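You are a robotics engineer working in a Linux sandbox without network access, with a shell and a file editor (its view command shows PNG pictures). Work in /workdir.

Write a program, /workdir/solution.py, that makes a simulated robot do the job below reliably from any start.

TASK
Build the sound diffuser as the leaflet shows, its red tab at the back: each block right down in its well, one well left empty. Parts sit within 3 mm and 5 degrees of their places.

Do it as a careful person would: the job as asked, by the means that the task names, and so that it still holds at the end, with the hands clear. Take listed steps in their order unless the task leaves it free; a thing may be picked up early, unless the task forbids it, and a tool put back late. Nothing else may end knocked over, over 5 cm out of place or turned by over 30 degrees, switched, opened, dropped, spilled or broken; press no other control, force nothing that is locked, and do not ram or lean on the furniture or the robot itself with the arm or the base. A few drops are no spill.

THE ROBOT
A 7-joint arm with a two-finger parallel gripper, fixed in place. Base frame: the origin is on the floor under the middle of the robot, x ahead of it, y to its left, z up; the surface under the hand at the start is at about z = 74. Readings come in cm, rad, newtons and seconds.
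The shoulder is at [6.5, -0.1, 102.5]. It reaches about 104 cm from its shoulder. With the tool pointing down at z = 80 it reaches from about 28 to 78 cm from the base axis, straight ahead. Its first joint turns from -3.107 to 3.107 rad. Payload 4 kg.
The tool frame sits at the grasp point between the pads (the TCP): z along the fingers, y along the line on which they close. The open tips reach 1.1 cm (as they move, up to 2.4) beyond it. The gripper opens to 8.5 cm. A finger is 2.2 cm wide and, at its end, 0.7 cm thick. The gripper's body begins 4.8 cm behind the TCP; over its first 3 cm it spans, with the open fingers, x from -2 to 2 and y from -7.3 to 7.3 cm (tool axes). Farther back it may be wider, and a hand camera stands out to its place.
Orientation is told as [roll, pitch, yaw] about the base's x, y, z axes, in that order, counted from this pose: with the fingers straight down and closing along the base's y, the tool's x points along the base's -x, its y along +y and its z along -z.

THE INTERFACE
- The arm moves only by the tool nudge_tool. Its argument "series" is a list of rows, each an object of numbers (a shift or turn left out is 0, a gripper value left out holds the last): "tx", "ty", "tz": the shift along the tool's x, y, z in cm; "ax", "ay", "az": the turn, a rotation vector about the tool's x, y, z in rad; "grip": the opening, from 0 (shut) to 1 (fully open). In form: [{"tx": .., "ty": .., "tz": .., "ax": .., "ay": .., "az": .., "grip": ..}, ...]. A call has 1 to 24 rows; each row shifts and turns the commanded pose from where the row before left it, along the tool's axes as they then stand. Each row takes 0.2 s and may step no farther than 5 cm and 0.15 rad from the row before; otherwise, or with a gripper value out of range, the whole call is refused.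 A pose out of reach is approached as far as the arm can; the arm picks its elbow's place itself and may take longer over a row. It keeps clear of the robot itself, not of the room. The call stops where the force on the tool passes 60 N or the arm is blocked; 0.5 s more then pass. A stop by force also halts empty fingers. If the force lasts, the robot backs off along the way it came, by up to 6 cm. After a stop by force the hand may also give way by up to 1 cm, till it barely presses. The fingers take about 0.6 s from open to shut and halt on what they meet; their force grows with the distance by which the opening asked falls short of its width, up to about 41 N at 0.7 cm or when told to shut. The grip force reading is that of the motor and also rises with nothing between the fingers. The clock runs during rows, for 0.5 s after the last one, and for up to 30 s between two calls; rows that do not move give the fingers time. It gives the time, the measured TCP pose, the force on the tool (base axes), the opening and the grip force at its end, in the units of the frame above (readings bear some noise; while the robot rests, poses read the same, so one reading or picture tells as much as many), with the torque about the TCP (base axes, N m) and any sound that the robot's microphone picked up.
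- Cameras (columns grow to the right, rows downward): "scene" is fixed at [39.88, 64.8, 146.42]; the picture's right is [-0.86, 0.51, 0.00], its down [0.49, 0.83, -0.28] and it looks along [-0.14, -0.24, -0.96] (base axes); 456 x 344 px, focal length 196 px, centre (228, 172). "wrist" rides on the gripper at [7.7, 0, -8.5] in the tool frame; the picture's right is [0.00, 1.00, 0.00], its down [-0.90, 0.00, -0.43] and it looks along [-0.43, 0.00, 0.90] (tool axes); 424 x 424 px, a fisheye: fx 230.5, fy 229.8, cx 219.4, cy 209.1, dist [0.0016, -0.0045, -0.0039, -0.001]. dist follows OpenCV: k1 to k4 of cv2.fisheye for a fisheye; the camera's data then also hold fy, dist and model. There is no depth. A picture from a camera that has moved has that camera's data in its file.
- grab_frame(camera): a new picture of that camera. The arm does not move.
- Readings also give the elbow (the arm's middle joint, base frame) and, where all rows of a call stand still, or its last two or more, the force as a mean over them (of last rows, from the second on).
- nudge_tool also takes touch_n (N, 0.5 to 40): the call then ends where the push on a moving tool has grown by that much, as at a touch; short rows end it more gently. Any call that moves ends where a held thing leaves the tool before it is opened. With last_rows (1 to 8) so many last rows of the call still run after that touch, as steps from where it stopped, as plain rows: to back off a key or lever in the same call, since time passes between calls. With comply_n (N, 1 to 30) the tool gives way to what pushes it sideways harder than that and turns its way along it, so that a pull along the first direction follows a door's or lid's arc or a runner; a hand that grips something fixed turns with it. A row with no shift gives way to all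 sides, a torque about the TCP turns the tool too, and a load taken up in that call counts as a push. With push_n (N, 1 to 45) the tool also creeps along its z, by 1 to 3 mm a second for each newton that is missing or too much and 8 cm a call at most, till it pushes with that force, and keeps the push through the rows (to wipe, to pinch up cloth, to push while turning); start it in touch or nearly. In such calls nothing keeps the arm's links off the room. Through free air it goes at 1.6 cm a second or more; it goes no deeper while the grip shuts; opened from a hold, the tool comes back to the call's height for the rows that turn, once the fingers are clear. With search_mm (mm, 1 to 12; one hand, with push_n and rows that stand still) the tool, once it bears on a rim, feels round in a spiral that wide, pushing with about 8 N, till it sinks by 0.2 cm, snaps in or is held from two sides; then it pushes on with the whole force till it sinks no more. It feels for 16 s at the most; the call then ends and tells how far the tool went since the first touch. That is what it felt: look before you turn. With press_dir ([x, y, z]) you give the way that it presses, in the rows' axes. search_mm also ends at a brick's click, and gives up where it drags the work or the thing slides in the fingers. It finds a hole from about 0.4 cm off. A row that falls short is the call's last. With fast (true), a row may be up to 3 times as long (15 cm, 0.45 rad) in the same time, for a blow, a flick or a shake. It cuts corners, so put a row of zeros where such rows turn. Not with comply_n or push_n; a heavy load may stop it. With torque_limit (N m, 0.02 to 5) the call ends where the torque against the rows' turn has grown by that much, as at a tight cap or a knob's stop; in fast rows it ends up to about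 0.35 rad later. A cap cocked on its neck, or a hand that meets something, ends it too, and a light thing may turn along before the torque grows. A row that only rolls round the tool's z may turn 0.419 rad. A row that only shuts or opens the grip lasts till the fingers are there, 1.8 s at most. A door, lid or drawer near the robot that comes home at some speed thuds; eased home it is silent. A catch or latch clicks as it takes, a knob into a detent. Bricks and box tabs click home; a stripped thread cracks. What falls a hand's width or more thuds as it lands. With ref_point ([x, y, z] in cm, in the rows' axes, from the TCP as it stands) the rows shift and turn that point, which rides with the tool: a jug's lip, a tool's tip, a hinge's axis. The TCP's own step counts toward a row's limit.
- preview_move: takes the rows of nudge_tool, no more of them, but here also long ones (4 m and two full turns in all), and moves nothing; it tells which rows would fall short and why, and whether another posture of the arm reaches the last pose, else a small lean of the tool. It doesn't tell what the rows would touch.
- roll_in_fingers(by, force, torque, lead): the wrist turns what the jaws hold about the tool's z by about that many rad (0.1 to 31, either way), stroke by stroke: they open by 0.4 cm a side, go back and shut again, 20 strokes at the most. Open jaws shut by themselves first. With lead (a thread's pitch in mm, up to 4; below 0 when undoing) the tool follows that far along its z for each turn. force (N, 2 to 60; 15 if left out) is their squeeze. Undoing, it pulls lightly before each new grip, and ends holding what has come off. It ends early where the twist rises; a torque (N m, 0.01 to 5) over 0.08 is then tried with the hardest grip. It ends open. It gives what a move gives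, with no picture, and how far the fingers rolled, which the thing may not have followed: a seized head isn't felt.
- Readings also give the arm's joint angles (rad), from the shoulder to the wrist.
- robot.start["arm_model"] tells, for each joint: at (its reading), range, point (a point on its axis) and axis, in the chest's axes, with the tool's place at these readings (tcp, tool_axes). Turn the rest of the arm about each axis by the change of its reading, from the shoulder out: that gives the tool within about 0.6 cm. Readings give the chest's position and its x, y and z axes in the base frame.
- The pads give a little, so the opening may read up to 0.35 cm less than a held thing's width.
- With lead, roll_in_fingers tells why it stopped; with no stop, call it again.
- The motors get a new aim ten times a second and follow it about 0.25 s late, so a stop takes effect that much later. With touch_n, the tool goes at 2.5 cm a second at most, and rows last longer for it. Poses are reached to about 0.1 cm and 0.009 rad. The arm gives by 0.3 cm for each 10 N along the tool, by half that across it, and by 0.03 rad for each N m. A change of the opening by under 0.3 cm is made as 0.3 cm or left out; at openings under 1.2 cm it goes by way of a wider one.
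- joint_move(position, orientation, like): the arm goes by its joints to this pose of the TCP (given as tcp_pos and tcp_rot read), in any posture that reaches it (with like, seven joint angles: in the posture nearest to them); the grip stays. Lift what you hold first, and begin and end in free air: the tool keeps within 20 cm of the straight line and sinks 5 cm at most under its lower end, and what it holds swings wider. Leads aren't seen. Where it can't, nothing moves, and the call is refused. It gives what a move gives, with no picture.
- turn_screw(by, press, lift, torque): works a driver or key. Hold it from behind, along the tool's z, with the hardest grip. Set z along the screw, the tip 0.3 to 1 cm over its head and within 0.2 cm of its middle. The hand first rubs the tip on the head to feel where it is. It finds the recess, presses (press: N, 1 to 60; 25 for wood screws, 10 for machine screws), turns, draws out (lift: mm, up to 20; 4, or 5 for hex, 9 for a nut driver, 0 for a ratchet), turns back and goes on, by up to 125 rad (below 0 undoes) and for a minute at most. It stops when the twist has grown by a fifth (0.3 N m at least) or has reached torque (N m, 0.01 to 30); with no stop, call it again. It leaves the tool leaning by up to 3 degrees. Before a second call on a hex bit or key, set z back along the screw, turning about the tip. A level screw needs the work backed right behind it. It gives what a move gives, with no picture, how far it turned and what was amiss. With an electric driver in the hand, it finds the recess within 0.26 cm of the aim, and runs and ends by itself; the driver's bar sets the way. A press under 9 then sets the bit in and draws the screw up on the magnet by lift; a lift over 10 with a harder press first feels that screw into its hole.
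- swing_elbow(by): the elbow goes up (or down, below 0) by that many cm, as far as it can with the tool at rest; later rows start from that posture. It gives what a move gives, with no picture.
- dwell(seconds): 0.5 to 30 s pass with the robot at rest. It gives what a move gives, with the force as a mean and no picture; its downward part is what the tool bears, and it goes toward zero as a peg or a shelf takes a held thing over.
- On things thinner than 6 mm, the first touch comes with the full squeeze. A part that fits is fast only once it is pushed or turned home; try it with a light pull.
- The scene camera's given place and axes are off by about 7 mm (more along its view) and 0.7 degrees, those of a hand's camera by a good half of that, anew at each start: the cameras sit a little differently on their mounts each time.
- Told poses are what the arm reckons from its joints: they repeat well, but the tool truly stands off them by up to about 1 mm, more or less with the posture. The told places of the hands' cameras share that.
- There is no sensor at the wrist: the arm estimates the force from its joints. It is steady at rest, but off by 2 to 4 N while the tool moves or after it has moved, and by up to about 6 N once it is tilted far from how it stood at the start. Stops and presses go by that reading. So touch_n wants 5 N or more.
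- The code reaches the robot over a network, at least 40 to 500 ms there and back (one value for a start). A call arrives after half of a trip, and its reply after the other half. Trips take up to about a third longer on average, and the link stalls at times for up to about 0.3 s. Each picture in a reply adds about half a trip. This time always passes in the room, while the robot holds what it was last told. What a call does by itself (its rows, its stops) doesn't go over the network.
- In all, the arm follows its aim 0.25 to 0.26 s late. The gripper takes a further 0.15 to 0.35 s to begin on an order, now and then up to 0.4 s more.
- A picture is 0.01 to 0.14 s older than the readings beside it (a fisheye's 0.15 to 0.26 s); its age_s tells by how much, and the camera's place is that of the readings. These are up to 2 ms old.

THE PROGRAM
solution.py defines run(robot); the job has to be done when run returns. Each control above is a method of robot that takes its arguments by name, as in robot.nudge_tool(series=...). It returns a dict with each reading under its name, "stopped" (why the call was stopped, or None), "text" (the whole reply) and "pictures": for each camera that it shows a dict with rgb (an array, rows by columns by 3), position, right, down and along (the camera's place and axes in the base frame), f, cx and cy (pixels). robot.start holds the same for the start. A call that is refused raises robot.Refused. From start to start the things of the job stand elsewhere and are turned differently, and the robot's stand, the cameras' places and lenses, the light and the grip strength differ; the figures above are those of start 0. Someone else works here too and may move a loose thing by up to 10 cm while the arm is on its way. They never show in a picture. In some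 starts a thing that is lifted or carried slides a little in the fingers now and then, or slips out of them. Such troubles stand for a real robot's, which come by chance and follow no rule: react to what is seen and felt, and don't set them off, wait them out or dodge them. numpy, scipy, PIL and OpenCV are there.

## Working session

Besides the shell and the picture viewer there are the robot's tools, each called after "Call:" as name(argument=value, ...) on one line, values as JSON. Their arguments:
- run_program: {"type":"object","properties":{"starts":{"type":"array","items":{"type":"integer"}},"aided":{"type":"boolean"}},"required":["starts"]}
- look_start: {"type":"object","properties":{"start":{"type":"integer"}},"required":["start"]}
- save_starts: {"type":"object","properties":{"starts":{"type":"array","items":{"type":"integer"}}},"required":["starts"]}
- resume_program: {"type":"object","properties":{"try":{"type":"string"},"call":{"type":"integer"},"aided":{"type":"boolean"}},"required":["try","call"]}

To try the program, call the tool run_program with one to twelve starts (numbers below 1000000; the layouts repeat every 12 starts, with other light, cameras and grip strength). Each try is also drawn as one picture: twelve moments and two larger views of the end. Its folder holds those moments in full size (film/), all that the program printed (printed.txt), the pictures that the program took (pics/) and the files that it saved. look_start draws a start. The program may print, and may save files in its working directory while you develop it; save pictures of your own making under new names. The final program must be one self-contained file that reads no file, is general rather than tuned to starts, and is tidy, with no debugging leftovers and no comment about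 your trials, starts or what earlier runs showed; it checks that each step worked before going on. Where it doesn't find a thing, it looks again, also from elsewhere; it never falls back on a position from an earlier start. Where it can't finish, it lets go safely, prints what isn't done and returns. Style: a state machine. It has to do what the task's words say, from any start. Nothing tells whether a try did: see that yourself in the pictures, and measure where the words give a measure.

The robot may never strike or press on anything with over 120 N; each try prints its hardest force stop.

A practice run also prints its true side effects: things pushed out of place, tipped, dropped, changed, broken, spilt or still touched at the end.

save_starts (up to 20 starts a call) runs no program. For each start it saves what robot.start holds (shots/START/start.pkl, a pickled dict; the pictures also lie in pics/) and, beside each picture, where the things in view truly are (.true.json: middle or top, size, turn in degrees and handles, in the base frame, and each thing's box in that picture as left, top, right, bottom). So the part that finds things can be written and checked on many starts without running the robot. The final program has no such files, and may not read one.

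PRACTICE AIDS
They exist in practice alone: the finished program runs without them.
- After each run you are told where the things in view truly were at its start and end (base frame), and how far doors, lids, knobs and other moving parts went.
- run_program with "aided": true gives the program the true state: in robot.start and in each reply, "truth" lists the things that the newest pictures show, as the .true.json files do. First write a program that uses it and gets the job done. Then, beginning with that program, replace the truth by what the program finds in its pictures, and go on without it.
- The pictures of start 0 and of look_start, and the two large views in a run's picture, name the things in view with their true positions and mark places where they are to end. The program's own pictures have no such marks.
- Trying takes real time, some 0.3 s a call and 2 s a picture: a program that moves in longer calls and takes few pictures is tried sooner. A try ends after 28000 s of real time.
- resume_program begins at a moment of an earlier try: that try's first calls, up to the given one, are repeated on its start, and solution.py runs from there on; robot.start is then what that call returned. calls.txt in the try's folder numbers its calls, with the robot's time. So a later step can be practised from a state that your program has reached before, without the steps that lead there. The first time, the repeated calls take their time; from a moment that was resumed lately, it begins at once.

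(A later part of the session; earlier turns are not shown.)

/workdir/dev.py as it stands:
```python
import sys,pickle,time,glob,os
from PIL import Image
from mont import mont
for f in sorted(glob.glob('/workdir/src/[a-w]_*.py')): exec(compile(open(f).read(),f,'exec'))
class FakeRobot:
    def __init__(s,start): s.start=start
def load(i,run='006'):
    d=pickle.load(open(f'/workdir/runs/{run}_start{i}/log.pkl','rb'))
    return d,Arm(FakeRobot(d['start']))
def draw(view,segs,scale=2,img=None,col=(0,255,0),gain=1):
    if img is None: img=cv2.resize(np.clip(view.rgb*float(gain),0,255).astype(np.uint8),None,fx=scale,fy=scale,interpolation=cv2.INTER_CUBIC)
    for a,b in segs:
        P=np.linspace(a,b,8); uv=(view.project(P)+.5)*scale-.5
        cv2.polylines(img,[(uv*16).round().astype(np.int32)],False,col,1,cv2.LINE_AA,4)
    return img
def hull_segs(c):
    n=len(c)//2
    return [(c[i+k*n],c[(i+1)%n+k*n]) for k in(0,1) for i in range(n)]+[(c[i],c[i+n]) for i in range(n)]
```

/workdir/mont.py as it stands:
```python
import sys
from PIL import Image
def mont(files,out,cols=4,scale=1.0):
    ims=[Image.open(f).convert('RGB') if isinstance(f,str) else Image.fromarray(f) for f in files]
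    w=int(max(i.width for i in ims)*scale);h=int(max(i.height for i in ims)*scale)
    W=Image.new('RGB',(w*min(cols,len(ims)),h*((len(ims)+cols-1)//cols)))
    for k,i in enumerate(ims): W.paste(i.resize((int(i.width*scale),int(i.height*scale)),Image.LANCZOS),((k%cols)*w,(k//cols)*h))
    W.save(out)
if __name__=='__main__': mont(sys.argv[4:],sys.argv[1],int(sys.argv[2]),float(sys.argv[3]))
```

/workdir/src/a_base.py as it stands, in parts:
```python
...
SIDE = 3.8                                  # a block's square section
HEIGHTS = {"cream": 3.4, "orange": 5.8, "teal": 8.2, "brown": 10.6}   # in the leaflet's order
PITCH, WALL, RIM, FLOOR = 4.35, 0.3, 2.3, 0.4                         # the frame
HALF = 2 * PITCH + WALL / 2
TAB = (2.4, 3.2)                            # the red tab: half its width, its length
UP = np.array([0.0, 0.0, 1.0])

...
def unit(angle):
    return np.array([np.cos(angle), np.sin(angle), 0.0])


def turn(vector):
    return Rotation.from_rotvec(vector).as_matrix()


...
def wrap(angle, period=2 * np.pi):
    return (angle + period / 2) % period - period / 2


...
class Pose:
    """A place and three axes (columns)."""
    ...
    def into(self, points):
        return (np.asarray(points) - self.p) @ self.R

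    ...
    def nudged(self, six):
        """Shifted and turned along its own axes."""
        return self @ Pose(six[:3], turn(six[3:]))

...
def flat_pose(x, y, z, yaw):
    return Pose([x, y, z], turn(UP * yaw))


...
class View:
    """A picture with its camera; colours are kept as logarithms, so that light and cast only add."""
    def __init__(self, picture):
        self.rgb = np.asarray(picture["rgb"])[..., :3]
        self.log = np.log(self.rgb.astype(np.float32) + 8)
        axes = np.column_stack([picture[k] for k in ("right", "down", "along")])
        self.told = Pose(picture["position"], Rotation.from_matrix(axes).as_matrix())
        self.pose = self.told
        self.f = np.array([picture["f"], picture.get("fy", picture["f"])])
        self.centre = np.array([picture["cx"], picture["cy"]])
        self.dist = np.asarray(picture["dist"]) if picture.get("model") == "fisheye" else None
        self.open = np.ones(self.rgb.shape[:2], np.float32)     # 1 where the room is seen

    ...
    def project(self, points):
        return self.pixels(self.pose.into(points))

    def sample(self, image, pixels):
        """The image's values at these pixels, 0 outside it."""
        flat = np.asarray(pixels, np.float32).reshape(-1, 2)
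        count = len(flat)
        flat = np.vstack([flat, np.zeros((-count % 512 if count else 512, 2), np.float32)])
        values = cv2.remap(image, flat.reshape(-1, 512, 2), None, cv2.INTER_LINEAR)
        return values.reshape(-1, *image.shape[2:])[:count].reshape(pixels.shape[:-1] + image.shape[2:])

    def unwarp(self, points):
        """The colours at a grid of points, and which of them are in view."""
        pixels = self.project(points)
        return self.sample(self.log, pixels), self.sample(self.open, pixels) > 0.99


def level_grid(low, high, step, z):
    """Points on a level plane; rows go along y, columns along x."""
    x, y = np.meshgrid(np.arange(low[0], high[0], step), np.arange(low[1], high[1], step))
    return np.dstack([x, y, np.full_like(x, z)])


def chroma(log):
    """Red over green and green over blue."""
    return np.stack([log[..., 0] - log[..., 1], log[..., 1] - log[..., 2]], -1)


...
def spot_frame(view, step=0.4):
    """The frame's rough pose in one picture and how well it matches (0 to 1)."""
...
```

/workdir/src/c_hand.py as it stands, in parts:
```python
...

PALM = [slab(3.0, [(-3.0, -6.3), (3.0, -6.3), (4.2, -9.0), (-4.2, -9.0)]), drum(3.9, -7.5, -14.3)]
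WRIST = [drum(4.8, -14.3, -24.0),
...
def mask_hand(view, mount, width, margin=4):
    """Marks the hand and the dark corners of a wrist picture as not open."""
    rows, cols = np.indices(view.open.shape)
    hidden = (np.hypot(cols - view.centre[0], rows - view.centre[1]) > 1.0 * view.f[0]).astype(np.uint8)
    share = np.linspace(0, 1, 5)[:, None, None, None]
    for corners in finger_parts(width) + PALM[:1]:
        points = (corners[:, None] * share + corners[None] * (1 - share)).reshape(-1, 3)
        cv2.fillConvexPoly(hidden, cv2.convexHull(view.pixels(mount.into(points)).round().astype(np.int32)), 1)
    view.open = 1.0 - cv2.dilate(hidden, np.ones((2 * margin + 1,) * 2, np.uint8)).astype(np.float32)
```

View /workdir/v/a.png

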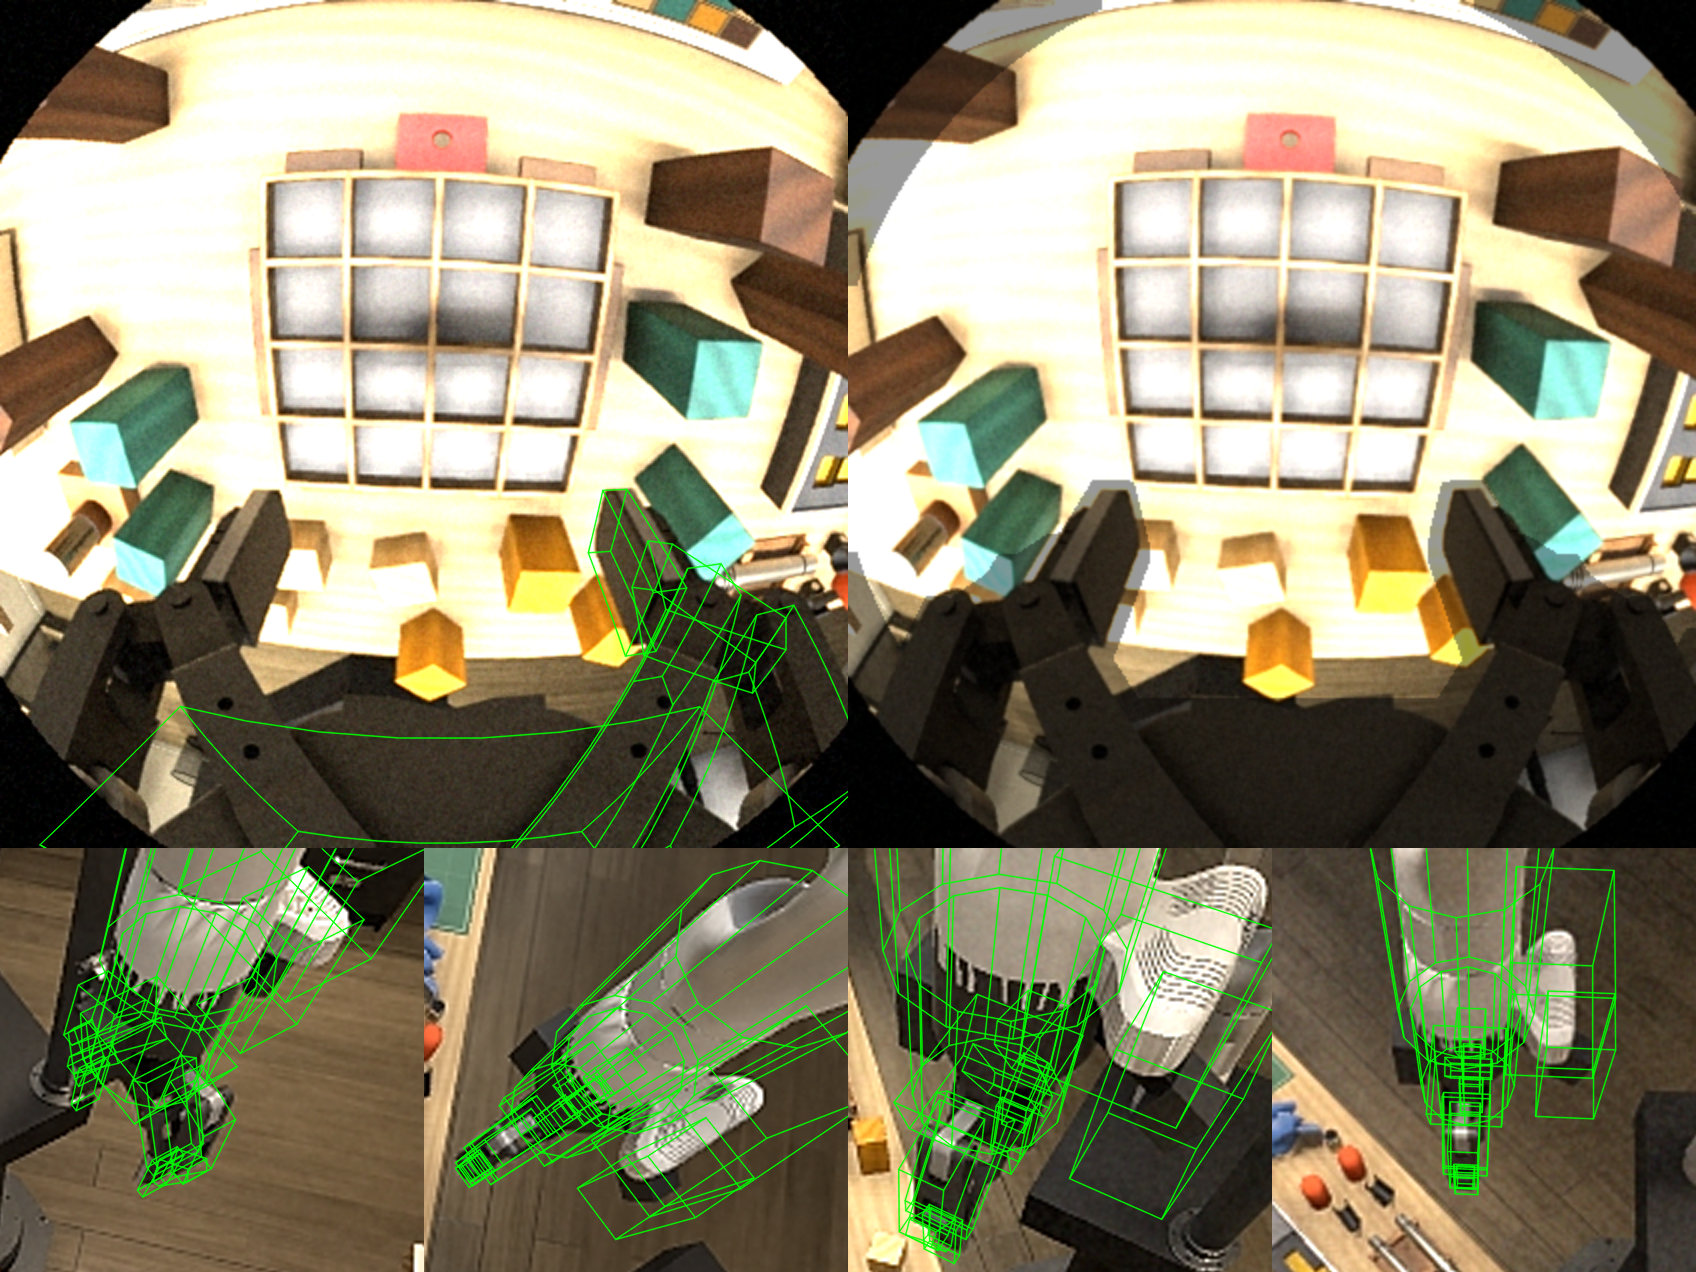

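```bash
cd /workdir; cat > src/d_fit.py <<'EOF'


# ---------------------------------------------------------------- fitting edges in pictures
def profiles(view, points, directions, offsets):
    """Colours across lines through the points: pixels, normals, profiles and which are in view."""
    pixels = view.project(points)
    along = view.project(points + 0.05 * directions) - pixels
    along /= np.linalg.norm(along, axis=1, keepdims=True) + 1e-9
    normals = along[:, ::-1] * [1, -1]
    spots = (pixels[:, None, None] + offsets[:, None, None] * normals[:, None, None]
             + np.arange(-1.5, 2)[:, None] * along[:, None, None])
    seen = view.sample(view.open, spots).min((1, 2)) > 0.99
    return pixels, normals, view.sample(view.colour, spots).mean(2), seen


def peaks(scores, offsets):
    """The place and the height of each row's highest inner peak."""
    inner = (scores[:, 1:-1] >= scores[:, :-2]) & (scores[:, 1:-1] > scores[:, 2:])
    best = np.argmax(np.where(inner, scores[:, 1:-1], -np.inf), 1) + 1
    rows = np.arange(len(scores))
    a, b, c = (scores[rows, best + k] for k in (-1, 0, 1))
    place = offsets[best] + (offsets[1] - offsets[0]) * np.clip(0.5 * (a - c) / np.minimum(a - 2 * b + c, -1e-9), -1, 1)
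    return place, np.where(inner.any(1), b, 0.0)


def wall_samples():
    """Points along the top of the frame's inner walls, and the walls' directions, in its own axes."""
    run = ((np.arange(4) - 1.5)[:, None] * PITCH + [-1.1, 0.0, 1.1]).ravel()
    points = np.array([(a, b, RIM) for a in run for b in (-PITCH, 0.0, PITCH)])
    directions = np.tile([1.0, 0.0, 0.0], (len(points), 1))
    return np.vstack([points, points[:, [1, 0, 2]]]), np.vstack([directions, directions[:, [1, 0, 2]]])


WALL_POINTS, WALL_DIRECTIONS = wall_samples()


def find_walls(view, frame, reach, hidden=None):
    """Where the walls' bright tops show: their points (frame's axes), pixels and normals."""
    points, directions = frame.out(WALL_POINTS), WALL_DIRECTIONS @ frame.R.T
    offsets = np.arange(-reach - 5, reach + 5.01, 0.25)
    pixels, normals, colours, seen = profiles(view, points, directions, offsets)
    half = abs(((view.project(points + np.cross(directions, UP) * WALL / 2) - pixels) * normals).sum(1))
    wood = colours @ [1.0, 0.0, -0.5]
    slope = np.gradient(ndimage.gaussian_filter1d(wood, 1.5, axis=1), 0.25, axis=1)
    steps = np.clip(np.round(np.maximum(half, 1.0) / 0.25).astype(int), 1, 20)[:, None]
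    inner = np.arange(20, len(offsets) - 20)
    rise, fall = np.take_along_axis(slope, inner - steps, 1), -np.take_along_axis(slope, inner + steps, 1)
    middle, strength = peaks(rise + fall, offsets[inner])
    sides = []
    for sign in (1, -1):
        near = abs(offsets - (middle - sign * steps[:, 0] * 0.25)[:, None]) < 1.3
        sides.append(peaks(np.where(near, sign * slope, np.inf * 0 if False else -1e3), offsets))
    good = seen & (np.minimum(sides[0][1], sides[1][1]) > 0.05 * wood.max(1))
    if hidden is not None:
        good &= ~hidden
    middle = (sides[0][0] + sides[1][0]) / 2
    return WALL_POINTS[good], (pixels + middle[:, None] * normals)[good], normals[good]


def solve(residuals, start, scale=0.4):
    return optimize.least_squares(residuals, start, loss="cauchy", f_scale=scale, diff_step=None, max_nfev=30).x
EOF
python3 - <<'EOF'
s=open('/workdir/src/a_base.py').read()
s=s.replace("        self.log = np.log(self.rgb.astype(np.float32) + 8)\n","        self.colour = self.rgb.astype(np.float32)\n        self.log = np.log(self.colour + 8)\n")
open('/workdir/src/a_base.py','w').write(s)
s=open('/workdir/src/c_hand.py').read()
s=s.replace("""    hidden = (np.hypot(cols - view.centre[0], rows - view.centre[1]) > 1.0 * view.f[0]).astype(np.uint8)""","""    hidden = (np.hypot(cols - view.centre[0], rows - view.centre[1]) > 1.05 * view.f[0]).astype(np.uint8)""")
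s=s.replace("[(-3.0, -6.3), (3.0, -6.3),","[(-3.0, -5.9), (3.0, -5.9),")
open('/workdir/src/c_hand.py','w').write(s)
EOF
cat > t2.py <<'EOF'
from dev import *
TRUE={0:(48.7,50.8),1:(41.6,43.8),2:(41.6,43.8),3:(48.7,43.8),4:(45.2,54.4),5:(45.2,54.4),6:(45.2,54.4),7:(38.1,54.4),8:(41.6,50.8),9:(41.6,57.9),10:(31,54.4),11:(55.8,50.8)}
out={}
for i in range(12):
    d,a=load(i); t0=time.time()
    V=[View(x['pic']) for x in d['views']]
    for v in V: mask_hand(v,a.mount,8.53)
    F,s=spot_frame(V[7],0.25) if 0 else spot_frame(V[7])
    x=np.r_[np.zeros(6),F.p,F.heading,1.0]
    def res(x,obs,split=False):
        Fr=flat_pose(*x[6:10]); r=[]
        for v,(P,uv,n) in obs:
            r.append(((v.pixels(v.told.nudged(x[:6]).into(Fr.out(P*[x[10],x[10],1])))-uv)*n).sum(1))
        if split: return r
        return np.concatenate(r+[x[:3]/0.4*.3,x[3:6]/0.008*.3,[(x[8]-74)/0.3*.3]])
    for use,reach in [([7],6),([7],3),(range(10),5),(range(10),3),(range(15),8),(range(15),3),(range(15),2)]:
        for v in V: v.pose=v.told.nudged(x[:6])
        obs=[(V[k],find_walls(V[k],flat_pose(*x[6:10]),reach)) for k in use]
        if len(use)<15: 
            y=solve(lambda y:res(np.r_[y,1],obs),x[:10],1.0); x=np.r_[y,1]
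        else: x=solve(lambda x:res(x,obs),x)
    r=res(x,obs,True)
    tc=np.array(TRUE[i])-1.6*2**-.5
    print(i,x[:3].round(2),np.degrees(x[3:6]).round(2),'ferr',(x[6:8]-tc).round(2),x[8].round(2),np.degrees(x[9]).round(2),'pitch',(x[10]*PITCH).round(3),'rms',[round(float(np.median(abs(q))),2) for q in r[8:]],[len(q) for q in r[8:]],round(time.time()-t0,1))
    out[i]=x
pickle.dump(out,open('calib.pkl','wb'))
EOF
python3 t2.py
```

```text
0 [ 0.2  -0.58  0.65] [-0.3   0.21  0.01] ferr [0.02 0.02] 73.95 44.97 pitch 4.308 rms [0.09, 0.07, 0.08, 0.11, 0.09, 0.1, 0.11] [70, 70, 69, 72, 72, 70, 68] 1.6
1 [-0.16  0.15  0.05] [-0.38  0.16 -0.17] ferr [ 0.03 -0.06] 73.83 44.93 pitch 4.319 rms [0.07, 0.1, 0.13, 0.1, 0.09, 0.1, 0.2] [71, 70, 71, 72, 72, 72, 67] 1.5
2 [-0.43  0.3   0.  ] [-0.45  0.37  0.29] ferr [0.02 0.  ] 73.9 44.89 pitch 4.315 rms [0.12, 0.19, 0.1, 0.2, 0.05, 0.09, 0.09] [72, 72, 69, 72, 72, 70, 69] 1.4
3 [-0.06  0.25 -0.01] [ 0.25 -0.12  0.12] ferr [ 0.03 -0.11] 73.97 44.92 pitch 4.312 rms [0.15, 0.2, 0.1, 0.09, 0.1, 0.09, 0.13] [71, 71, 71, 72, 72, 72, 69] 1.5
4 [ 0.06  0.21 -0.27] [-0.09  0.25 -0.03] ferr [-0.1  -0.04] 73.97 44.94 pitch 4.31 rms [0.09, 0.08, 0.14, 0.08, 0.08, 0.12, 0.12] [71, 71, 70, 72, 72, 72, 69] 1.5
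5 [-0.44 -0.36  0.99] [-0.4   0.33  0.34] ferr [-0.04  0.02] 73.93 45.04 pitch 4.318 rms [0.19, 0.2, 0.09, 0.11, 0.09, 0.09, 0.09] [70, 70, 70, 72, 71, 72, 69] 1.6
6 [-0.16 -0.26 -0.12] [-0.33  0.12 -0.23] ferr [ 0.07 -0.02] 73.92 44.96 pitch 4.323 rms [0.08, 0.06, 0.2, 0.11, 0.07, 0.06, 0.2] [69, 69, 66, 71, 72, 72, 65] 1.4
7 [ 0.07 -0.3   0.68] [-0.33 -0.31  0.13] ferr [-0.01 -0.17] 73.99 44.92 pitch 4.299 rms [0.05, 0.08, 0.13, 0.11, 0.07, 0.08, 0.16] [70, 70, 71, 72, 72, 72, 66] 1.4
8 [-0.38  0.04 -0.02] [-0.3   0.26 -0.12] ferr [0.09 0.07] 74.06 45.09 pitch 4.315 rms [0.14, 0.19, 0.15, 0.13, 0.12, 0.07, 0.2] [71, 71, 71, 72, 72, 72, 69] 1.4
9 [-0.06 -0.1  -0.09] [ 0.02 -0.01  0.07] ferr [0.05 0.05] 73.95 44.97 pitch 4.314 rms [0.12, 0.09, 0.16, 0.18, 0.08, 0.06, 0.11] [71, 70, 69, 72, 72, 72, 69] 1.4
10 [ 0.08 -0.05  0.52] [ 0.07  0.01 -0.34] ferr [-0.08  0.02] 73.99 45.03 pitch 4.307 rms [0.09, 0.09, 0.09, 0.07, 0.08, 0.09, 0.13] [72, 71, 69, 72, 72, 69, 68] 1.6
11 [0.03 0.26 0.08] [-0.1   0.29 -0.3 ] ferr [-0.05  0.05] 73.94 45.05 pitch 4.307 rms [0.09, 0.1, 0.13, 0.32, 0.19, 0.11, 0.16] [72, 72, 71, 72, 72, 71, 69] 1.4
```

```bash
cd /workdir; cat > t3.py <<'EOF'
from dev import *
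C=pickle.load(open('calib.pkl','rb'))
def rep(v,F,ax,at):
    t=np.arange(-9.6,9.6,0.01); pr=0
    for a in np.arange(at-1,at+1,0.1):
        P=np.c_[t*0+a,t,t*0+RIM] if ax else np.c_[t,t*0+a,t*0+RIM]
        pr=pr+v.sample(v.colour,v.project(F.out(P)))/20
    w=ndimage.gaussian_filter1d(pr@[1,0,-.5],3); g=np.gradient(w)
    o=[]
    for c in np.arange(-2,3)*4.32:
        m=(t>c-.45)&(t<c); m2=(t>c)&(t<c+.45)
        o.append((t[m][g[m].argmax()],t[m2][g[m2].argmin()]))
    return np.array(o)
O=[]
for i in range(12):
    d,a=load(i); x=C[i]; F=flat_pose(*x[6:10])
    v=View(d['views'][14]['pic']); v.pose=v.told.nudged(x[:6])
    O.append(rep(v,F,1,2.16))
print(np.median(O,0).round(3))
d=pickle.load(open('runs/004_start2/log.pkl','rb'))
v=View(d[2]['pictures']['wrist']); x=C[2]; v.pose=v.told.nudged(x[:6]); F=flat_pose(*x[6:10])
print(rep(v,F,1,2.16).round(2)); print(rep(v,F,1,6.5).round(2)); print(rep(v,F,0,0.9+1.3).round(2)); print(F.into(v.pose.p))
EOF
python3 t3.py
```

```text
[[-8.78  -8.47 ]
 [-4.46  -4.145]
 [-0.15   0.15 ]
 [ 4.14   4.455]
 [ 8.445  8.81 ]]
[[-8.79 -8.45]
 [-4.47 -4.11]
 [-0.11  0.2 ]
 [ 4.24  4.55]
 [ 8.56  8.91]]
[[-8.77 -8.44]
 [-4.45 -4.1 ]
 [-0.12  0.22]
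 [ 4.22  4.56]
 [ 8.54  8.89]]
[[-8.79 -8.63]
 [-4.46 -4.14]
 [-0.15  0.18]
 [ 4.17  4.53]
 [ 8.51  8.86]]
[ 4.71176686  0.4554723  18.05815355]
```

```bash
cd /workdir
sed -i 's/PITCH, WALL, RIM, FLOOR = 4.35, 0.3, 2.3, 0.4 /PITCH, WALL, RIM, FLOOR = 4.34, 0.3, 2.25, 0.4/' src/a_base.py
cat >> dev.py <<'EOF'
import json
def truth(i):
    T=json.load(open(f'/workdir/shots/{i}/pics/000_scene.true.json'))['things']
    return [(min(HEIGHTS,key=lambda k:abs(HEIGHTS[k]-t['size'][2])),flat_pose(*t['centre'],np.radians(t['yaw']))) for t in T if t['name']=='diffuser block']
def views(i):
    C=pickle.load(open('/workdir/calib.pkl','rb'))[i]
    d,a=load(i); V=[View(x['pic']) for x in d['views']]
    for v in V: mask_hand(v,a.mount,8.53); v.pose=v.told.nudged(C[:6])
    return V,flat_pose(*C[6:10]),a
EOF
python3 t2.py | cut -c1-120 | head -3
cat > t4.py <<'EOF'
from dev import *
np.set_printoptions(suppress=True,linewidth=200)
S={k:[] for k in HEIGHTS}
for i in range(12):
    V,F,a=views(i)
    g=F.out(level_grid((-24,-28),(12,28),0.5,0))
    tabs=[]
    for v in V[:10]:
        c,s=v.unwarp(g); tabs.append(np.median(c[s],0))
    print(i,np.exp(np.mean(tabs,0)).round(),chroma(np.mean(tabs,0)).round(2),end=' | ')
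    for k,p in truth(i):
        P=p.out(level_grid((-1.2,-1.2),(1.3,1.3),0.4,HEIGHTS[k]/2)); L=[]
        for v,t in zip(V,tabs):
            c,s=v.unwarp(P)
            if s.all(): L.append(np.median(c.reshape(-1,3),0)-t)
        m=np.median(L,0); S[k].append(np.r_[m[1],chroma(m)])
print()
for k in S: print(k,np.min(S[k],0).round(2),np.median(S[k],0).round(2),np.max(S[k],0).round(2))
EOF
python3 t4.py
```

```text
0 [ 0.2  -0.58  0.65] [-0.3   0.21  0.01] ferr [0.02 0.02] 74.0 44.97 pitch 4.308 rms [0.08, 0.07, 0.08, 0.11, 0.1, 0.1,
1 [-0.16  0.15  0.05] [-0.38  0.16 -0.17] ferr [ 0.03 -0.06] 73.88 44.93 pitch 4.319 rms [0.07, 0.1, 0.14, 0.1, 0.08, 0.
2 [-0.43  0.3   0.  ] [-0.45  0.37  0.29] ferr [0.02 0.  ] 73.95 44.89 pitch 4.315 rms [0.11, 0.18, 0.1, 0.2, 0.06, 0.09
0 [162. 136. 106.] [0.17 0.25] | 1 [172. 145. 114.] [0.17 0.24] | 2 [150. 127.  99.] [0.16 0.25] | 3 [198. 174. 140.] [0.13 0.21] | 4 [172. 148. 115.] [0.15 0.25] | 5 [155. 131. 102.] [0.17 0.24] | 6 [166. 146. 120.] [0.13 0.2 ] | 7 [156. 138. 118.] [0.12 0.16] | 8 [177. 152. 116.] [0.15 0.27] | 9 [150. 130.  99.] [0.15 0.27] | 10 [161. 137. 107.] [0.16 0.24] | 11 [176. 142. 106.] [0.22 0.29] | 
cream [ 0.25 -0.07  0.09] [0.33 0.01 0.12] [0.43 0.05 0.14]
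orange [-0.08  0.14  0.53] [0.07 0.17 0.6 ] [0.16 0.2  0.68]
teal [-0.08 -0.59 -0.17] [ 0.01 -0.56 -0.15] [ 0.09 -0.53 -0.12]
brown [-0.71  0.08 -0.08] [-0.58  0.15 -0.02] [-0.46  0.18  0.04]
```

```bash
cd /workdir; python3 - <<'EOF'
s=open('src/d_fit.py').read()
s=s.replace("np.inf * 0 if False else -1e3","-1e3")
open('src/d_fit.py','w').write(s)
EOF
cat > src/e_blocks.py <<'EOF'


# ---------------------------------------------------------------- the blocks
# A top face against the table: brightness, red over green, green over blue (logarithms).
LOOKS = {"cream": (0.33, 0.01, 0.12), "orange": (0.07, 0.17, 0.60),
         "teal": (0.01, -0.56, -0.15), "brown": (-0.58, 0.15, -0.02)}


class Block:
    """A block: its pose is its middle, with z along its length."""

    def __init__(self, kind, pose):
        self.kind, self.pose = kind, pose
        self.half = np.array([SIDE, SIDE, HEIGHTS[kind]]) / 2
        self.score = 0.0

    def at(self, pose):
        return Block(self.kind, pose)

    @property
    def upright(self):
        return abs(self.pose.R[2, 2]) > 0.99

    @property
    def top(self):
        return self.pose.p[2] + abs(self.pose.R[2]) @ self.half

    def distance(self, points):
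        """From the points to the block's surface, below zero inside it."""
        beyond = abs(self.pose.into(points)) - self.half
        return np.linalg.norm(np.maximum(beyond, 0), axis=-1) + np.minimum(beyond.max(-1), 0)

    def hides(self, eye, points, grown=0.15):
        """Whether the block is in the line of sight to each point."""
        start = self.pose.into(eye)
        rays = self.pose.into(points) - start
        rays[abs(rays) < 1e-9] = 1e-9
        a, b = (-self.half - grown - start) / rays, (self.half + grown - start) / rays
        enter, leave = np.minimum(a, b).max(-1), np.maximum(a, b).min(-1)
        return (enter < leave) & (enter < 1) & (leave > 0)

    def edges(self, eye, spacing=0.7):
        """Points (own axes) on the edges that face the eye, their directions, and which edge each is on."""
        local = self.pose.into(eye)
        facing = lambda axis, sign: (sign * local[axis] - self.half[axis]) / np.linalg.norm(local)
        points, directions, names = [], [], []
        for axis in range(3):
            i, j = (axis + 1) % 3, (axis + 2) % 3
            run = np.linspace(-1, 1, int(2 * self.half[axis] / spacing)) * (self.half[axis] - 0.5)
            for si, sj in ((1, 1), (1, -1), (-1, 1), (-1, -1)):
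                if max(facing(i, si), facing(j, sj)) > 0.12:
                    line = np.zeros((len(run), 3))
                    line[:, axis], line[:, i], line[:, j] = run, si * self.half[i], sj * self.half[j]
                    points.append(line)
                    directions.append(np.tile(np.eye(3)[axis], (len(run), 1)))
                    names.append(np.full(len(run), 4 * axis + 2 * (si > 0) + (sj > 0)))
        return np.vstack(points), np.vstack(directions), np.concatenate(names)

    def top_face(self):
        """A few points on the face that looks up."""
        axis = np.argmax(abs(self.pose.R[2]))
        spots = np.array([(a, b, np.sign(self.pose.R[2, axis])) for a in (-0.6, 0, 0.6) for b in (-0.6, 0, 0.6)])
        return self.pose.out(np.roll(spots, axis + 1, 1) * self.half)


def hidden_by(blocks, eye, points):
    hidden = np.zeros(len(points), bool)
    for block in blocks:
        hidden |= block.hides(eye, points)
    return hidden


def find_edges(view, block, reach, others=(), above=-np.inf):
    """Where the block's edges show: points (own axes), pixels, normals, and the misses of all that should."""
    local, directions, _ = block.edges(view.pose.p)
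    points = block.pose.out(local)
    offsets = np.arange(-reach - 1.5, reach + 1.51, 0.5)
    pixels, normals, colours, seen = profiles(view, points, directions @ block.pose.R.T, offsets)
    seen &= ~hidden_by(others, view.pose.p, points) & (points[:, 2] > above)
    change = np.linalg.norm(colours[:, 2:] - colours[:, :-2], axis=2)
    offsets = offsets[1:-1]
    weight = np.exp(-0.5 * (offsets / reach) ** 2)
    rough, _ = peaks(change * weight, offsets)
    shift, strength = peaks(np.where(abs(offsets - rough[:, None]) < 1.3, change, 0.0), offsets)
    found = seen & (strength > 3.0 + 0.035 * colours.mean((1, 2)))
    misses = np.where(found, abs(shift), np.inf)[seen]
    return local[found], (pixels + shift[:, None] * normals)[found], normals[found], misses


def on_level(pose, numbers):
    """The pose shifted along the table and turned about the vertical."""
    return Pose(pose.p + [numbers[0], numbers[1], 0.0], turn(UP * numbers[2]) @ pose.R)


def fit_block(views, block, others=(), reaches=(3, 2), move=on_level, freedom=(1.0, 1.0, 0.3), above=-np.inf):
    """The block where its edges match the pictures best; its score is the share of them that do."""
    for reach in reaches:
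        found = [find_edges(view, block, reach, others, above)[:3] for view in views]

        def residuals(numbers):
            pose = move(block.pose, numbers)
            return np.concatenate([((view.project(pose.out(local)) - pixels) * normals).sum(1)
                                   for view, (local, pixels, normals) in zip(views, found)]
                                  + [0.3 * numbers / freedom])

        block = block.at(move(block.pose, solve(residuals, np.zeros(len(freedom)), 0.25 * reach)))
    return scored(views, block, others, above)


def scored(views, block, others=(), above=-np.inf):
    misses = np.concatenate([find_edges(view, block, 2, others, above)[3] for view in views])
    block.score = np.exp(-0.5 * (misses / 0.9) ** 2).sum() / max(len(misses), 15)
    return block


def table_colour(view, frame):
    """The bench's usual colour round the frame in this picture."""
    points = frame.out(level_grid((-26, -26), (13, 26), 0.7, 0.0))
    colours, seen = view.unwarp(points)
    colours = colours[seen & (abs(frame.into(points)[..., :2]).max(-1) > HALF + 2)]
    tint = chroma(colours)
    wood = (tint[:, 0] > 0.03) & (tint[:, 1] > 0.08) & (tint.sum(1) < 0.7) & (colours[:, 1] > np.median(colours[:, 1]) - 0.4)
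    return np.median(colours[wood] if wood.sum() > 20 else colours, 0) if len(colours) else np.full(3, 5.0)


def kind_seen(views, points, others=()):
    """The kind of block whose colour the points have, or None."""
    looks = []
    for view in views:
        colours, seen = view.unwarp(points)
        seen &= ~hidden_by(others, view.pose.p, points)
        if seen.sum() >= len(points) / 3:
            colour = np.median(colours[seen], 0) - view.table
            looks.append(np.r_[colour[1], chroma(colour)])
    if not looks:
        return None
    misses = {kind: np.linalg.norm((np.median(looks, 0) - look) / [0.3, 0.13, 0.16]) for kind, look in LOOKS.items()}
    kind = min(misses, key=misses.get)
    return kind if misses[kind] < 1.3 else None


def edge_field(views, points):
    """The edges' direction (as twice its angle) and certainty on a level grid, averaged over the pictures."""
    total, count = np.zeros(points.shape[:2] + (2,), np.float32), 0.0
    for view in views:
        colours, seen = view.unwarp(points)
        gx, gy = cv2.Sobel(colours, -1, 1, 0, scale=1 / 8), cv2.Sobel(colours, -1, 0, 1, scale=1 / 8)
        xx, yy, xy = (gx * gx).sum(2), (gy * gy).sum(2), (gx * gy).sum(2)
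        seen = cv2.erode(seen.astype(np.uint8), None).astype(np.float32)
        total += np.dstack([xx - yy, 2 * xy]) * (seen / (xx + yy + 0.05 ** 2))[..., None]
        count = count + seen
    return total / np.maximum(count, min(2, len(views)))[..., None]


def rectangles(field, step, length, least=0.25):
    """Likely rectangles, a block wide and this long, in an edge field: (score, column, row, angle)."""
    best, angles = np.zeros(field.shape[:2], np.float32), np.zeros(field.shape[:2], np.float32)
    pad = int((length + SIDE) / 2 / step) + 1
    for angle in np.radians(np.arange(0, 90 if length == SIDE else 180, 6)):
        across = np.pad(field @ np.float32([np.cos(2 * angle), np.sin(2 * angle)]), pad)
        a, b = unit(angle)[:2] / step, unit(angle + np.pi / 2)[:2] / step
        sides = []
        for middle, run, sign in ((a * length, b * SIDE, 1), (-a * length, b * SIDE, 1),
                                  (b * SIDE, a * length, -1), (-b * SIDE, a * length, -1)):
            spots = np.round(middle / 2 + np.outer(np.linspace(-0.38, 0.38, 6), run)).astype(int) + pad
            sides.append(sum(across[r:r + len(best), c:c + best.shape[1]] for c, r in spots) * np.float32(sign / 6))
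        score = (np.minimum.reduce(sides) + sum(sides) / 4) / 2
        angles[score > best] = angle
        best = np.maximum(best, score)
    rows, cols = np.nonzero((best > least) & (best == cv2.dilate(best, np.ones((9, 9), np.uint8))))
    return list(zip(best[rows, cols], cols, rows, angles[rows, cols]))


LYING = turn([0, np.pi / 2, 0])


def spot_blocks(views, frame, low, high, known=(), step=0.2):
    """The blocks that stand or lie on the table between these corners (frame's axes)."""
    guesses = []
    for level in sorted({SIDE, *HEIGHTS.values()}):
        grid = frame.out(level_grid(low, high, step, level))
        field = edge_field(views, grid)
        for kind, height in HEIGHTS.items():
            if level in (height, SIDE):
                axes, length = (np.eye(3), SIDE) if level == height else (LYING, height)
                for score, col, row, angle in rectangles(field, step, length):
                    x, y, z = grid[row, col]
                    block = Block(kind, Pose([x, y, z - level / 2], frame.R @ turn(UP * angle) @ axes))
                    if kind_seen(views, block.top_face()) == kind:
                        guesses.append((score, block))
    fitted = [fit_block(views, block, known) for _, block in sorted(guesses, key=lambda g: -g[0])[:60]]
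    blocks = []
    for block in sorted(fitted, key=lambda b: -b.score):
        if all(other.distance(block.pose.p) > 1.0 for other in [*known, *blocks]):
            blocks.append(block)
    blocks = [fit_block(views, b, [*known, *(o for o in blocks if o is not b and o.score > 0.5)], (2,)) for b in blocks]
    return blocks
EOF
cat > t5.py <<'EOF'
from dev import *
np.set_printoptions(suppress=True,linewidth=200)
for i in map(int,sys.argv[1:]):
    V,F,a=views(i); t0=time.time()
    for v in V: v.table=table_colour(v,F)
    B=spot_blocks(V[:10],F,(-32,-42),(22,42)); T=truth(i); errs=[];sc=[];false=[]
    for b in B:
        k,p=min(T,key=lambda t:np.linalg.norm(t[1].p-b.pose.p))
        if k==b.kind and np.linalg.norm(p.p-b.pose.p)<0.6 and b.upright: errs.append(np.r_[(b.pose.p-p.p)[:2],np.degrees(wrap(b.pose.heading-p.heading,np.pi/2))]); sc.append(b.score)
        else: false.append((b.kind,b.upright,F.into(b.pose.p).round(0)[:2].tolist(),round(float(b.score),2)))
    print(i,len(errs),'maxerr',abs(np.array(errs)).max(0).round(2),'scores',np.sort(sc)[[0,1,7]].round(2),sorted(false,key=lambda f:-f[3])[:3],round(time.time()-t0,1))
EOF
python3 t5.py 0 1 2 3 4 5 6 7 8 9 10 11
```

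```text
0 15 maxerr [0.08 0.08 1.77] scores [0.76 0.78 0.84] [('brown', np.False_, [-19.0, -30.0], 0.51), ('orange', np.False_, [-7.0, -34.0], 0.47), ('orange', np.False_, [-5.0, -33.0], 0.37)] 2.6
1 15 maxerr [0.11 0.09 2.43] scores [0.74 0.78 0.83] [('brown', np.False_, [-8.0, -31.0], 0.56), ('brown', np.False_, [-19.0, -30.0], 0.55)] 2.7
2 15 maxerr [0.11 0.12 2.67] scores [0.72 0.72 0.78] [('orange', np.False_, [-7.0, -33.0], 0.49), ('brown', np.False_, [16.0, -17.0], 0.44), ('brown', np.False_, [-2.0, -10.0], 0.43)] 2.8
3 15 maxerr [0.09 0.16 3.75] scores [0.71 0.72 0.82] [('brown', np.False_, [-19.0, -28.0], 0.55), ('orange', np.False_, [-7.0, -34.0], 0.49), ('orange', np.False_, [-1.0, -34.0], 0.4)] 2.6
4 15 maxerr [0.15 0.06 2.56] scores [0.71 0.71 0.82] [('brown', np.False_, [-7.0, -31.0], 0.58), ('brown', np.False_, [-19.0, -27.0], 0.5), ('brown', np.False_, [0.0, 24.0], 0.2)] 2.6
5 15 maxerr [0.09 0.12 1.85] scores [0.73 0.76 0.83] [('brown', np.False_, [-19.0, -27.0], 0.52), ('brown', np.False_, [17.0, -21.0], 0.49), ('orange', np.False_, [-1.0, -33.0], 0.4)] 2.7
6 15 maxerr [0.2  0.15 4.  ] scores [0.66 0.69 0.79] [('brown', np.False_, [-19.0, -28.0], 0.55), ('brown', np.False_, [-7.0, -31.0], 0.54), ('orange', np.False_, [-3.0, -33.0], 0.43)] 2.5
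7 15 maxerr [0.11 0.23 3.19] scores [0.75 0.77 0.84] [('orange', np.False_, [-7.0, -34.0], 0.48), ('brown', np.False_, [-19.0, -27.0], 0.48), ('orange', np.False_, [-1.0, -33.0], 0.38)] 2.6
8 15 maxerr [0.13 0.08 1.73] scores [0.78 0.79 0.84] [('brown', np.False_, [-19.0, -28.0], 0.56), ('orange', np.False_, [-8.0, -34.0], 0.48), ('brown', np.False_, [20.0, -22.0], 0.46)] 2.8
9 15 maxerr [0.07 0.13 1.2 ] scores [0.75 0.79 0.83] [('brown', np.False_, [-19.0, -27.0], 0.51), ('orange', np.False_, [-7.0, -34.0], 0.48), ('orange', np.False_, [-1.0, -34.0], 0.39)] 2.8
10 15 maxerr [0.18 0.12 2.28] scores [0.72 0.72 0.81] [('orange', np.False_, [-7.0, -33.0], 0.51), ('brown', np.False_, [-19.0, -27.0], 0.47), ('brown', np.False_, [-3.0, -31.0], 0.35)] 2.6
11 15 maxerr [0.09 0.1  2.6 ] scores [0.71 0.71 0.82] [('brown', np.False_, [-7.0, -31.0], 0.59), ('brown', np.False_, [-19.0, -30.0], 0.52), ('orange', np.False_, [-1.0, -33.0], 0.4)] 3.0
```

```bash
cd /workdir; cat >> dev.py <<'EOF'
def box_segs(b,eye=None):
    S=[]
    for ax in range(3):
        i,j=(ax+1)%3,(ax+2)%3
        for si in(1,-1):
            for sj in(1,-1):
                if eye is not None:
                    l=b.pose.into(eye)
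                    if si*l[i]<b.half[i] and sj*l[j]<b.half[j]: continue
                p=np.zeros((2,3)); p[:,ax]=[-1,1]; p[:,i]=si; p[:,j]=sj
                S.append(b.pose.out(p*b.half))
    return S
def show_edges(v,B,scale=4,reach=2,**k):
    im=draw(v,[s for b in B for s in box_segs(b,v.pose.p)],scale)
    for b in B:
        for u in find_edges(v,b,reach,[o for o in B if o is not b],**k)[1]: cv2.circle(im,(((u+.5)*scale-.5)*16).round().astype(int).tolist(),20,(255,0,255),-1,cv2.LINE_AA,4)
    return im
EOF
cat > t6.py <<'EOF'
from dev import *
V,F,a=views(6)
for v in V: v.table=table_colour(v,F)
B=[b for b in spot_blocks(V[:10],F,(-32,-42),(22,42)) if b.score>.6]
T=truth(6)
for b in B:
    k,p=min(T,key=lambda t:np.linalg.norm(t[1].p-b.pose.p))
    b2=fit_block(V[:10],b,[o for o in B if o is not b],(2,2,1.5,1.5))
    print(k,[ (x.pose.p-p.p)[:2].round(2).tolist()+[round(float(np.degrees(wrap(x.pose.heading-p.heading,np.pi/2))),1),round(float(x.score),2)] for x in (b,b2)])
Image.fromarray(show_edges(V[2],B)[250:1150,150:1550]).save('v/a.png')
EOF
python3 t6.py
```

```text
cream [[0.09, 0.05, 0.0, 0.84], [0.09, 0.05, 0.2, 0.84]]
cream [[0.05, 0.02, 0.2, 0.82], [0.06, 0.02, 0.2, 0.82]]
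orange [[-0.01, -0.01, -0.2, 0.82], [-0.01, -0.01, -0.3, 0.82]]
teal [[0.04, -0.11, -1.6, 0.81], [0.05, -0.11, -1.5, 0.81]]
orange [[0.05, 0.0, -1.3, 0.81], [0.05, 0.0, -1.1, 0.81]]
cream [[0.08, 0.08, -1.5, 0.79], [0.09, 0.08, -2.0, 0.79]]
teal [[-0.0, 0.09, 1.7, 0.79], [-0.0, 0.08, 1.7, 0.79]]
cream [[0.06, 0.07, 0.5, 0.78], [0.07, 0.07, 0.9, 0.78]]
orange [[0.07, -0.01, 0.2, 0.81], [0.07, -0.01, -0.1, 0.82]]
brown [[0.13, -0.03, 0.4, 0.77], [0.14, -0.02, 0.7, 0.77]]
brown [[0.04, 0.15, 0.1, 0.73], [0.03, 0.15, 0.0, 0.73]]
teal [[0.05, -0.07, 0.8, 0.72], [0.04, -0.07, 1.4, 0.72]]
teal [[0.04, 0.03, 4.0, 0.69], [0.04, 0.01, 4.4, 0.68]]
brown [[0.2, -0.07, -3.7, 0.7], [0.21, -0.06, -3.9, 0.7]]
brown [[0.11, -0.09, 3.2, 0.66], [0.11, -0.07, 3.6, 0.66]]
```

View /workdir/v/a.png

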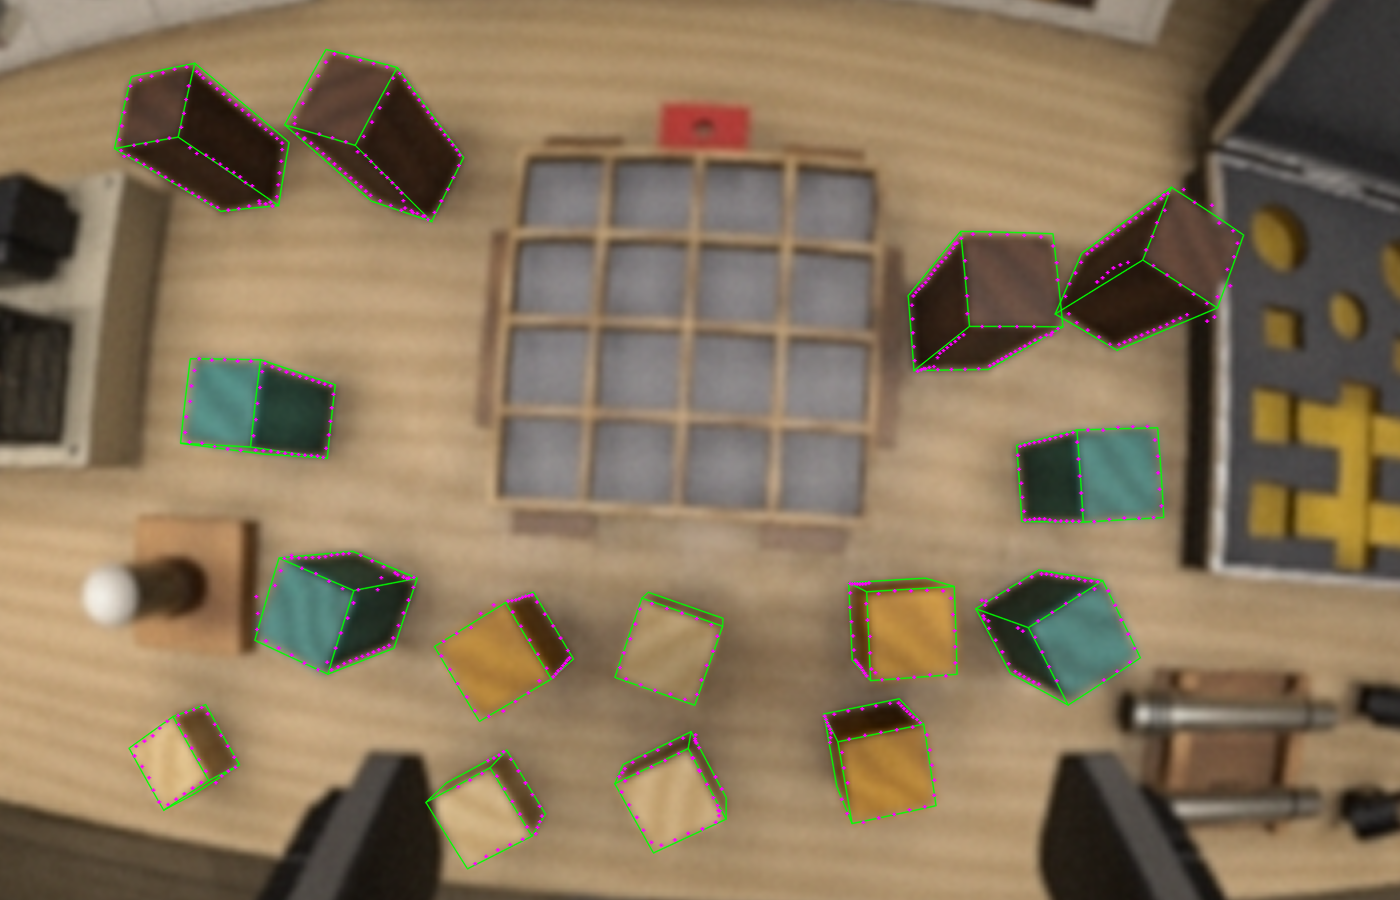

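```bash
cd /workdir; python3 - <<'EOF'
s=open('src/a_base.py').read()
s=s.replace("""        self.colour = self.rgb.astype(np.float32)
        self.log = np.log(self.colour + 8)
""","""        self.light = (self.rgb.astype(np.float32) / 255) ** GAMMA     # edges are placed truly in linear light
        self.log = np.log(self.rgb.astype(np.float32) + 8)
""").replace("UP = np.array","import os; GAMMA = float(os.environ.get('G',2.2))\nUP = np.array")
open('src/a_base.py','w').write(s)
s=open('src/d_fit.py').read()
s=s.replace("view.colour","view.light")
open('src/d_fit.py','w').write(s)
s=open('src/e_blocks.py').read()
s=s.replace("""    change = np.linalg.norm(colours[:, 2:] - colours[:, :-2], axis=2)
    offsets = offsets[1:-1]
    weight = np.exp(-0.5 * (offsets / reach) ** 2)
    rough, _ = peaks(change * weight, offsets)
    shift, strength = peaks(np.where(abs(offsets - rough[:, None]) < 1.3, change, 0.0), offsets)
    found = seen & (strength > 3.0 + 0.035 * colours.mean((1, 2)))
""","""    shown = 255 * colours ** (1 / GAMMA)
    offsets = offsets[1:-1]
    change, contrast = (np.linalg.norm(c[:, 2:] - c[:, :-2], axis=2) for c in (colours, shown))
    rough, strength = peaks(contrast * np.exp(-0.5 * (offsets / reach) ** 2), offsets)
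    shift, _ = peaks(np.where(abs(offsets - rough[:, None]) < 1.6, change, 0.0), offsets)
    found = seen & (strength > 2.5 + 0.03 * shown.mean((1, 2))) & (abs(shift - rough) < 1.0)
""")
open('src/e_blocks.py','w').write(s)
EOF
for g in 1.0 1.6 2.2; do echo G=$g; G=$g python3 t2.py | awk '{for(i=1;i<=NF;i++) if($i=="pitch") printf "%s/%s ",$(i-2),$(i+1)} END{print ""}'; G=$g python3 t5.py 2 3 6 7 10| cut -c1-110; done
```

```text
G=1.0
74.0/4.308 73.88/4.319 73.95/4.315 74.02/4.312 74.02/4.31 73.98/4.318 73.97/4.323 74.04/4.299 74.11/4.315 74.0/4.314 74.04/4.307 73.99/4.307 
2 15 maxerr [0.1  0.12 2.66] scores [0.72 0.72 0.78] [('orange', np.False_, [-7.0, -33.0], 0.48), ('brown', np
3 15 maxerr [0.09 0.16 3.5 ] scores [0.71 0.72 0.82] [('brown', np.False_, [-19.0, -28.0], 0.52), ('orange', n
6 15 maxerr [0.2  0.15 3.79] scores [0.67 0.69 0.79] [('brown', np.False_, [-19.0, -28.0], 0.55), ('brown', np
7 15 maxerr [0.11 0.23 3.13] scores [0.75 0.77 0.84] [('orange', np.False_, [-7.0, -34.0], 0.49), ('brown', np
10 15 maxerr [0.18 0.12 2.12] scores [0.72 0.73 0.8 ] [('orange', np.False_, [-7.0, -33.0], 0.51), ('brown', n
G=1.6
74.01/4.308 73.89/4.319 73.98/4.313 74.04/4.311 74.04/4.309 73.99/4.317 74.01/4.321 74.06/4.298 74.12/4.314 74.02/4.314 74.07/4.306 74.0/4.307 
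2 15 maxerr [0.1  0.1  2.64] scores [0.74 0.75 0.78] [('brown', np.False_, [-7.0, -31.0], 0.58), ('brown', np.
3 15 maxerr [0.07 0.17 2.97] scores [0.73 0.74 0.82] [('orange', np.False_, [-7.0, -34.0], 0.5), ('brown', np.
6 15 maxerr [0.15 0.12 2.34] scores [0.73 0.75 0.8 ] [('brown', np.False_, [-7.0, -31.0], 0.56), ('brown', np.
7 15 maxerr [0.1  0.23 2.68] scores [0.76 0.77 0.83] [('brown', np.False_, [-19.0, -27.0], 0.45), ('orange', n
10 15 maxerr [0.18 0.11 1.65] scores [0.74 0.75 0.8 ] [('orange', np.False_, [-7.0, -33.0], 0.5), ('brown', np
G=2.2
74.01/4.307 73.9/4.319 74.01/4.311 74.05/4.311 74.06/4.308 74.0/4.316 74.04/4.319 74.08/4.297 74.13/4.314 74.03/4.313 74.09/4.305 74.01/4.307 
2 15 maxerr [0.11 0.1  2.85] scores [0.74 0.75 0.76] [('brown', np.False_, [-7.0, -31.0], 0.59), ('brown', np.
3 15 maxerr [0.07 0.18 2.73] scores [0.74 0.75 0.81] [('orange', np.False_, [-7.0, -34.0], 0.49), ('brown', np
6 15 maxerr [0.15 0.1  1.18] scores [0.73 0.75 0.8 ] [('brown', np.False_, [-19.0, -28.0], 0.5), ('orange', np
7 15 maxerr [0.1  0.23 2.42] scores [0.76 0.76 0.81] [('brown', np.False_, [-19.0, -27.0], 0.43), ('orange', n
10 15 maxerr [0.17 0.12 1.47] scores [0.74 0.75 0.79] [('orange', np.False_, [-7.0, -33.0], 0.49), ('brown', n
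```

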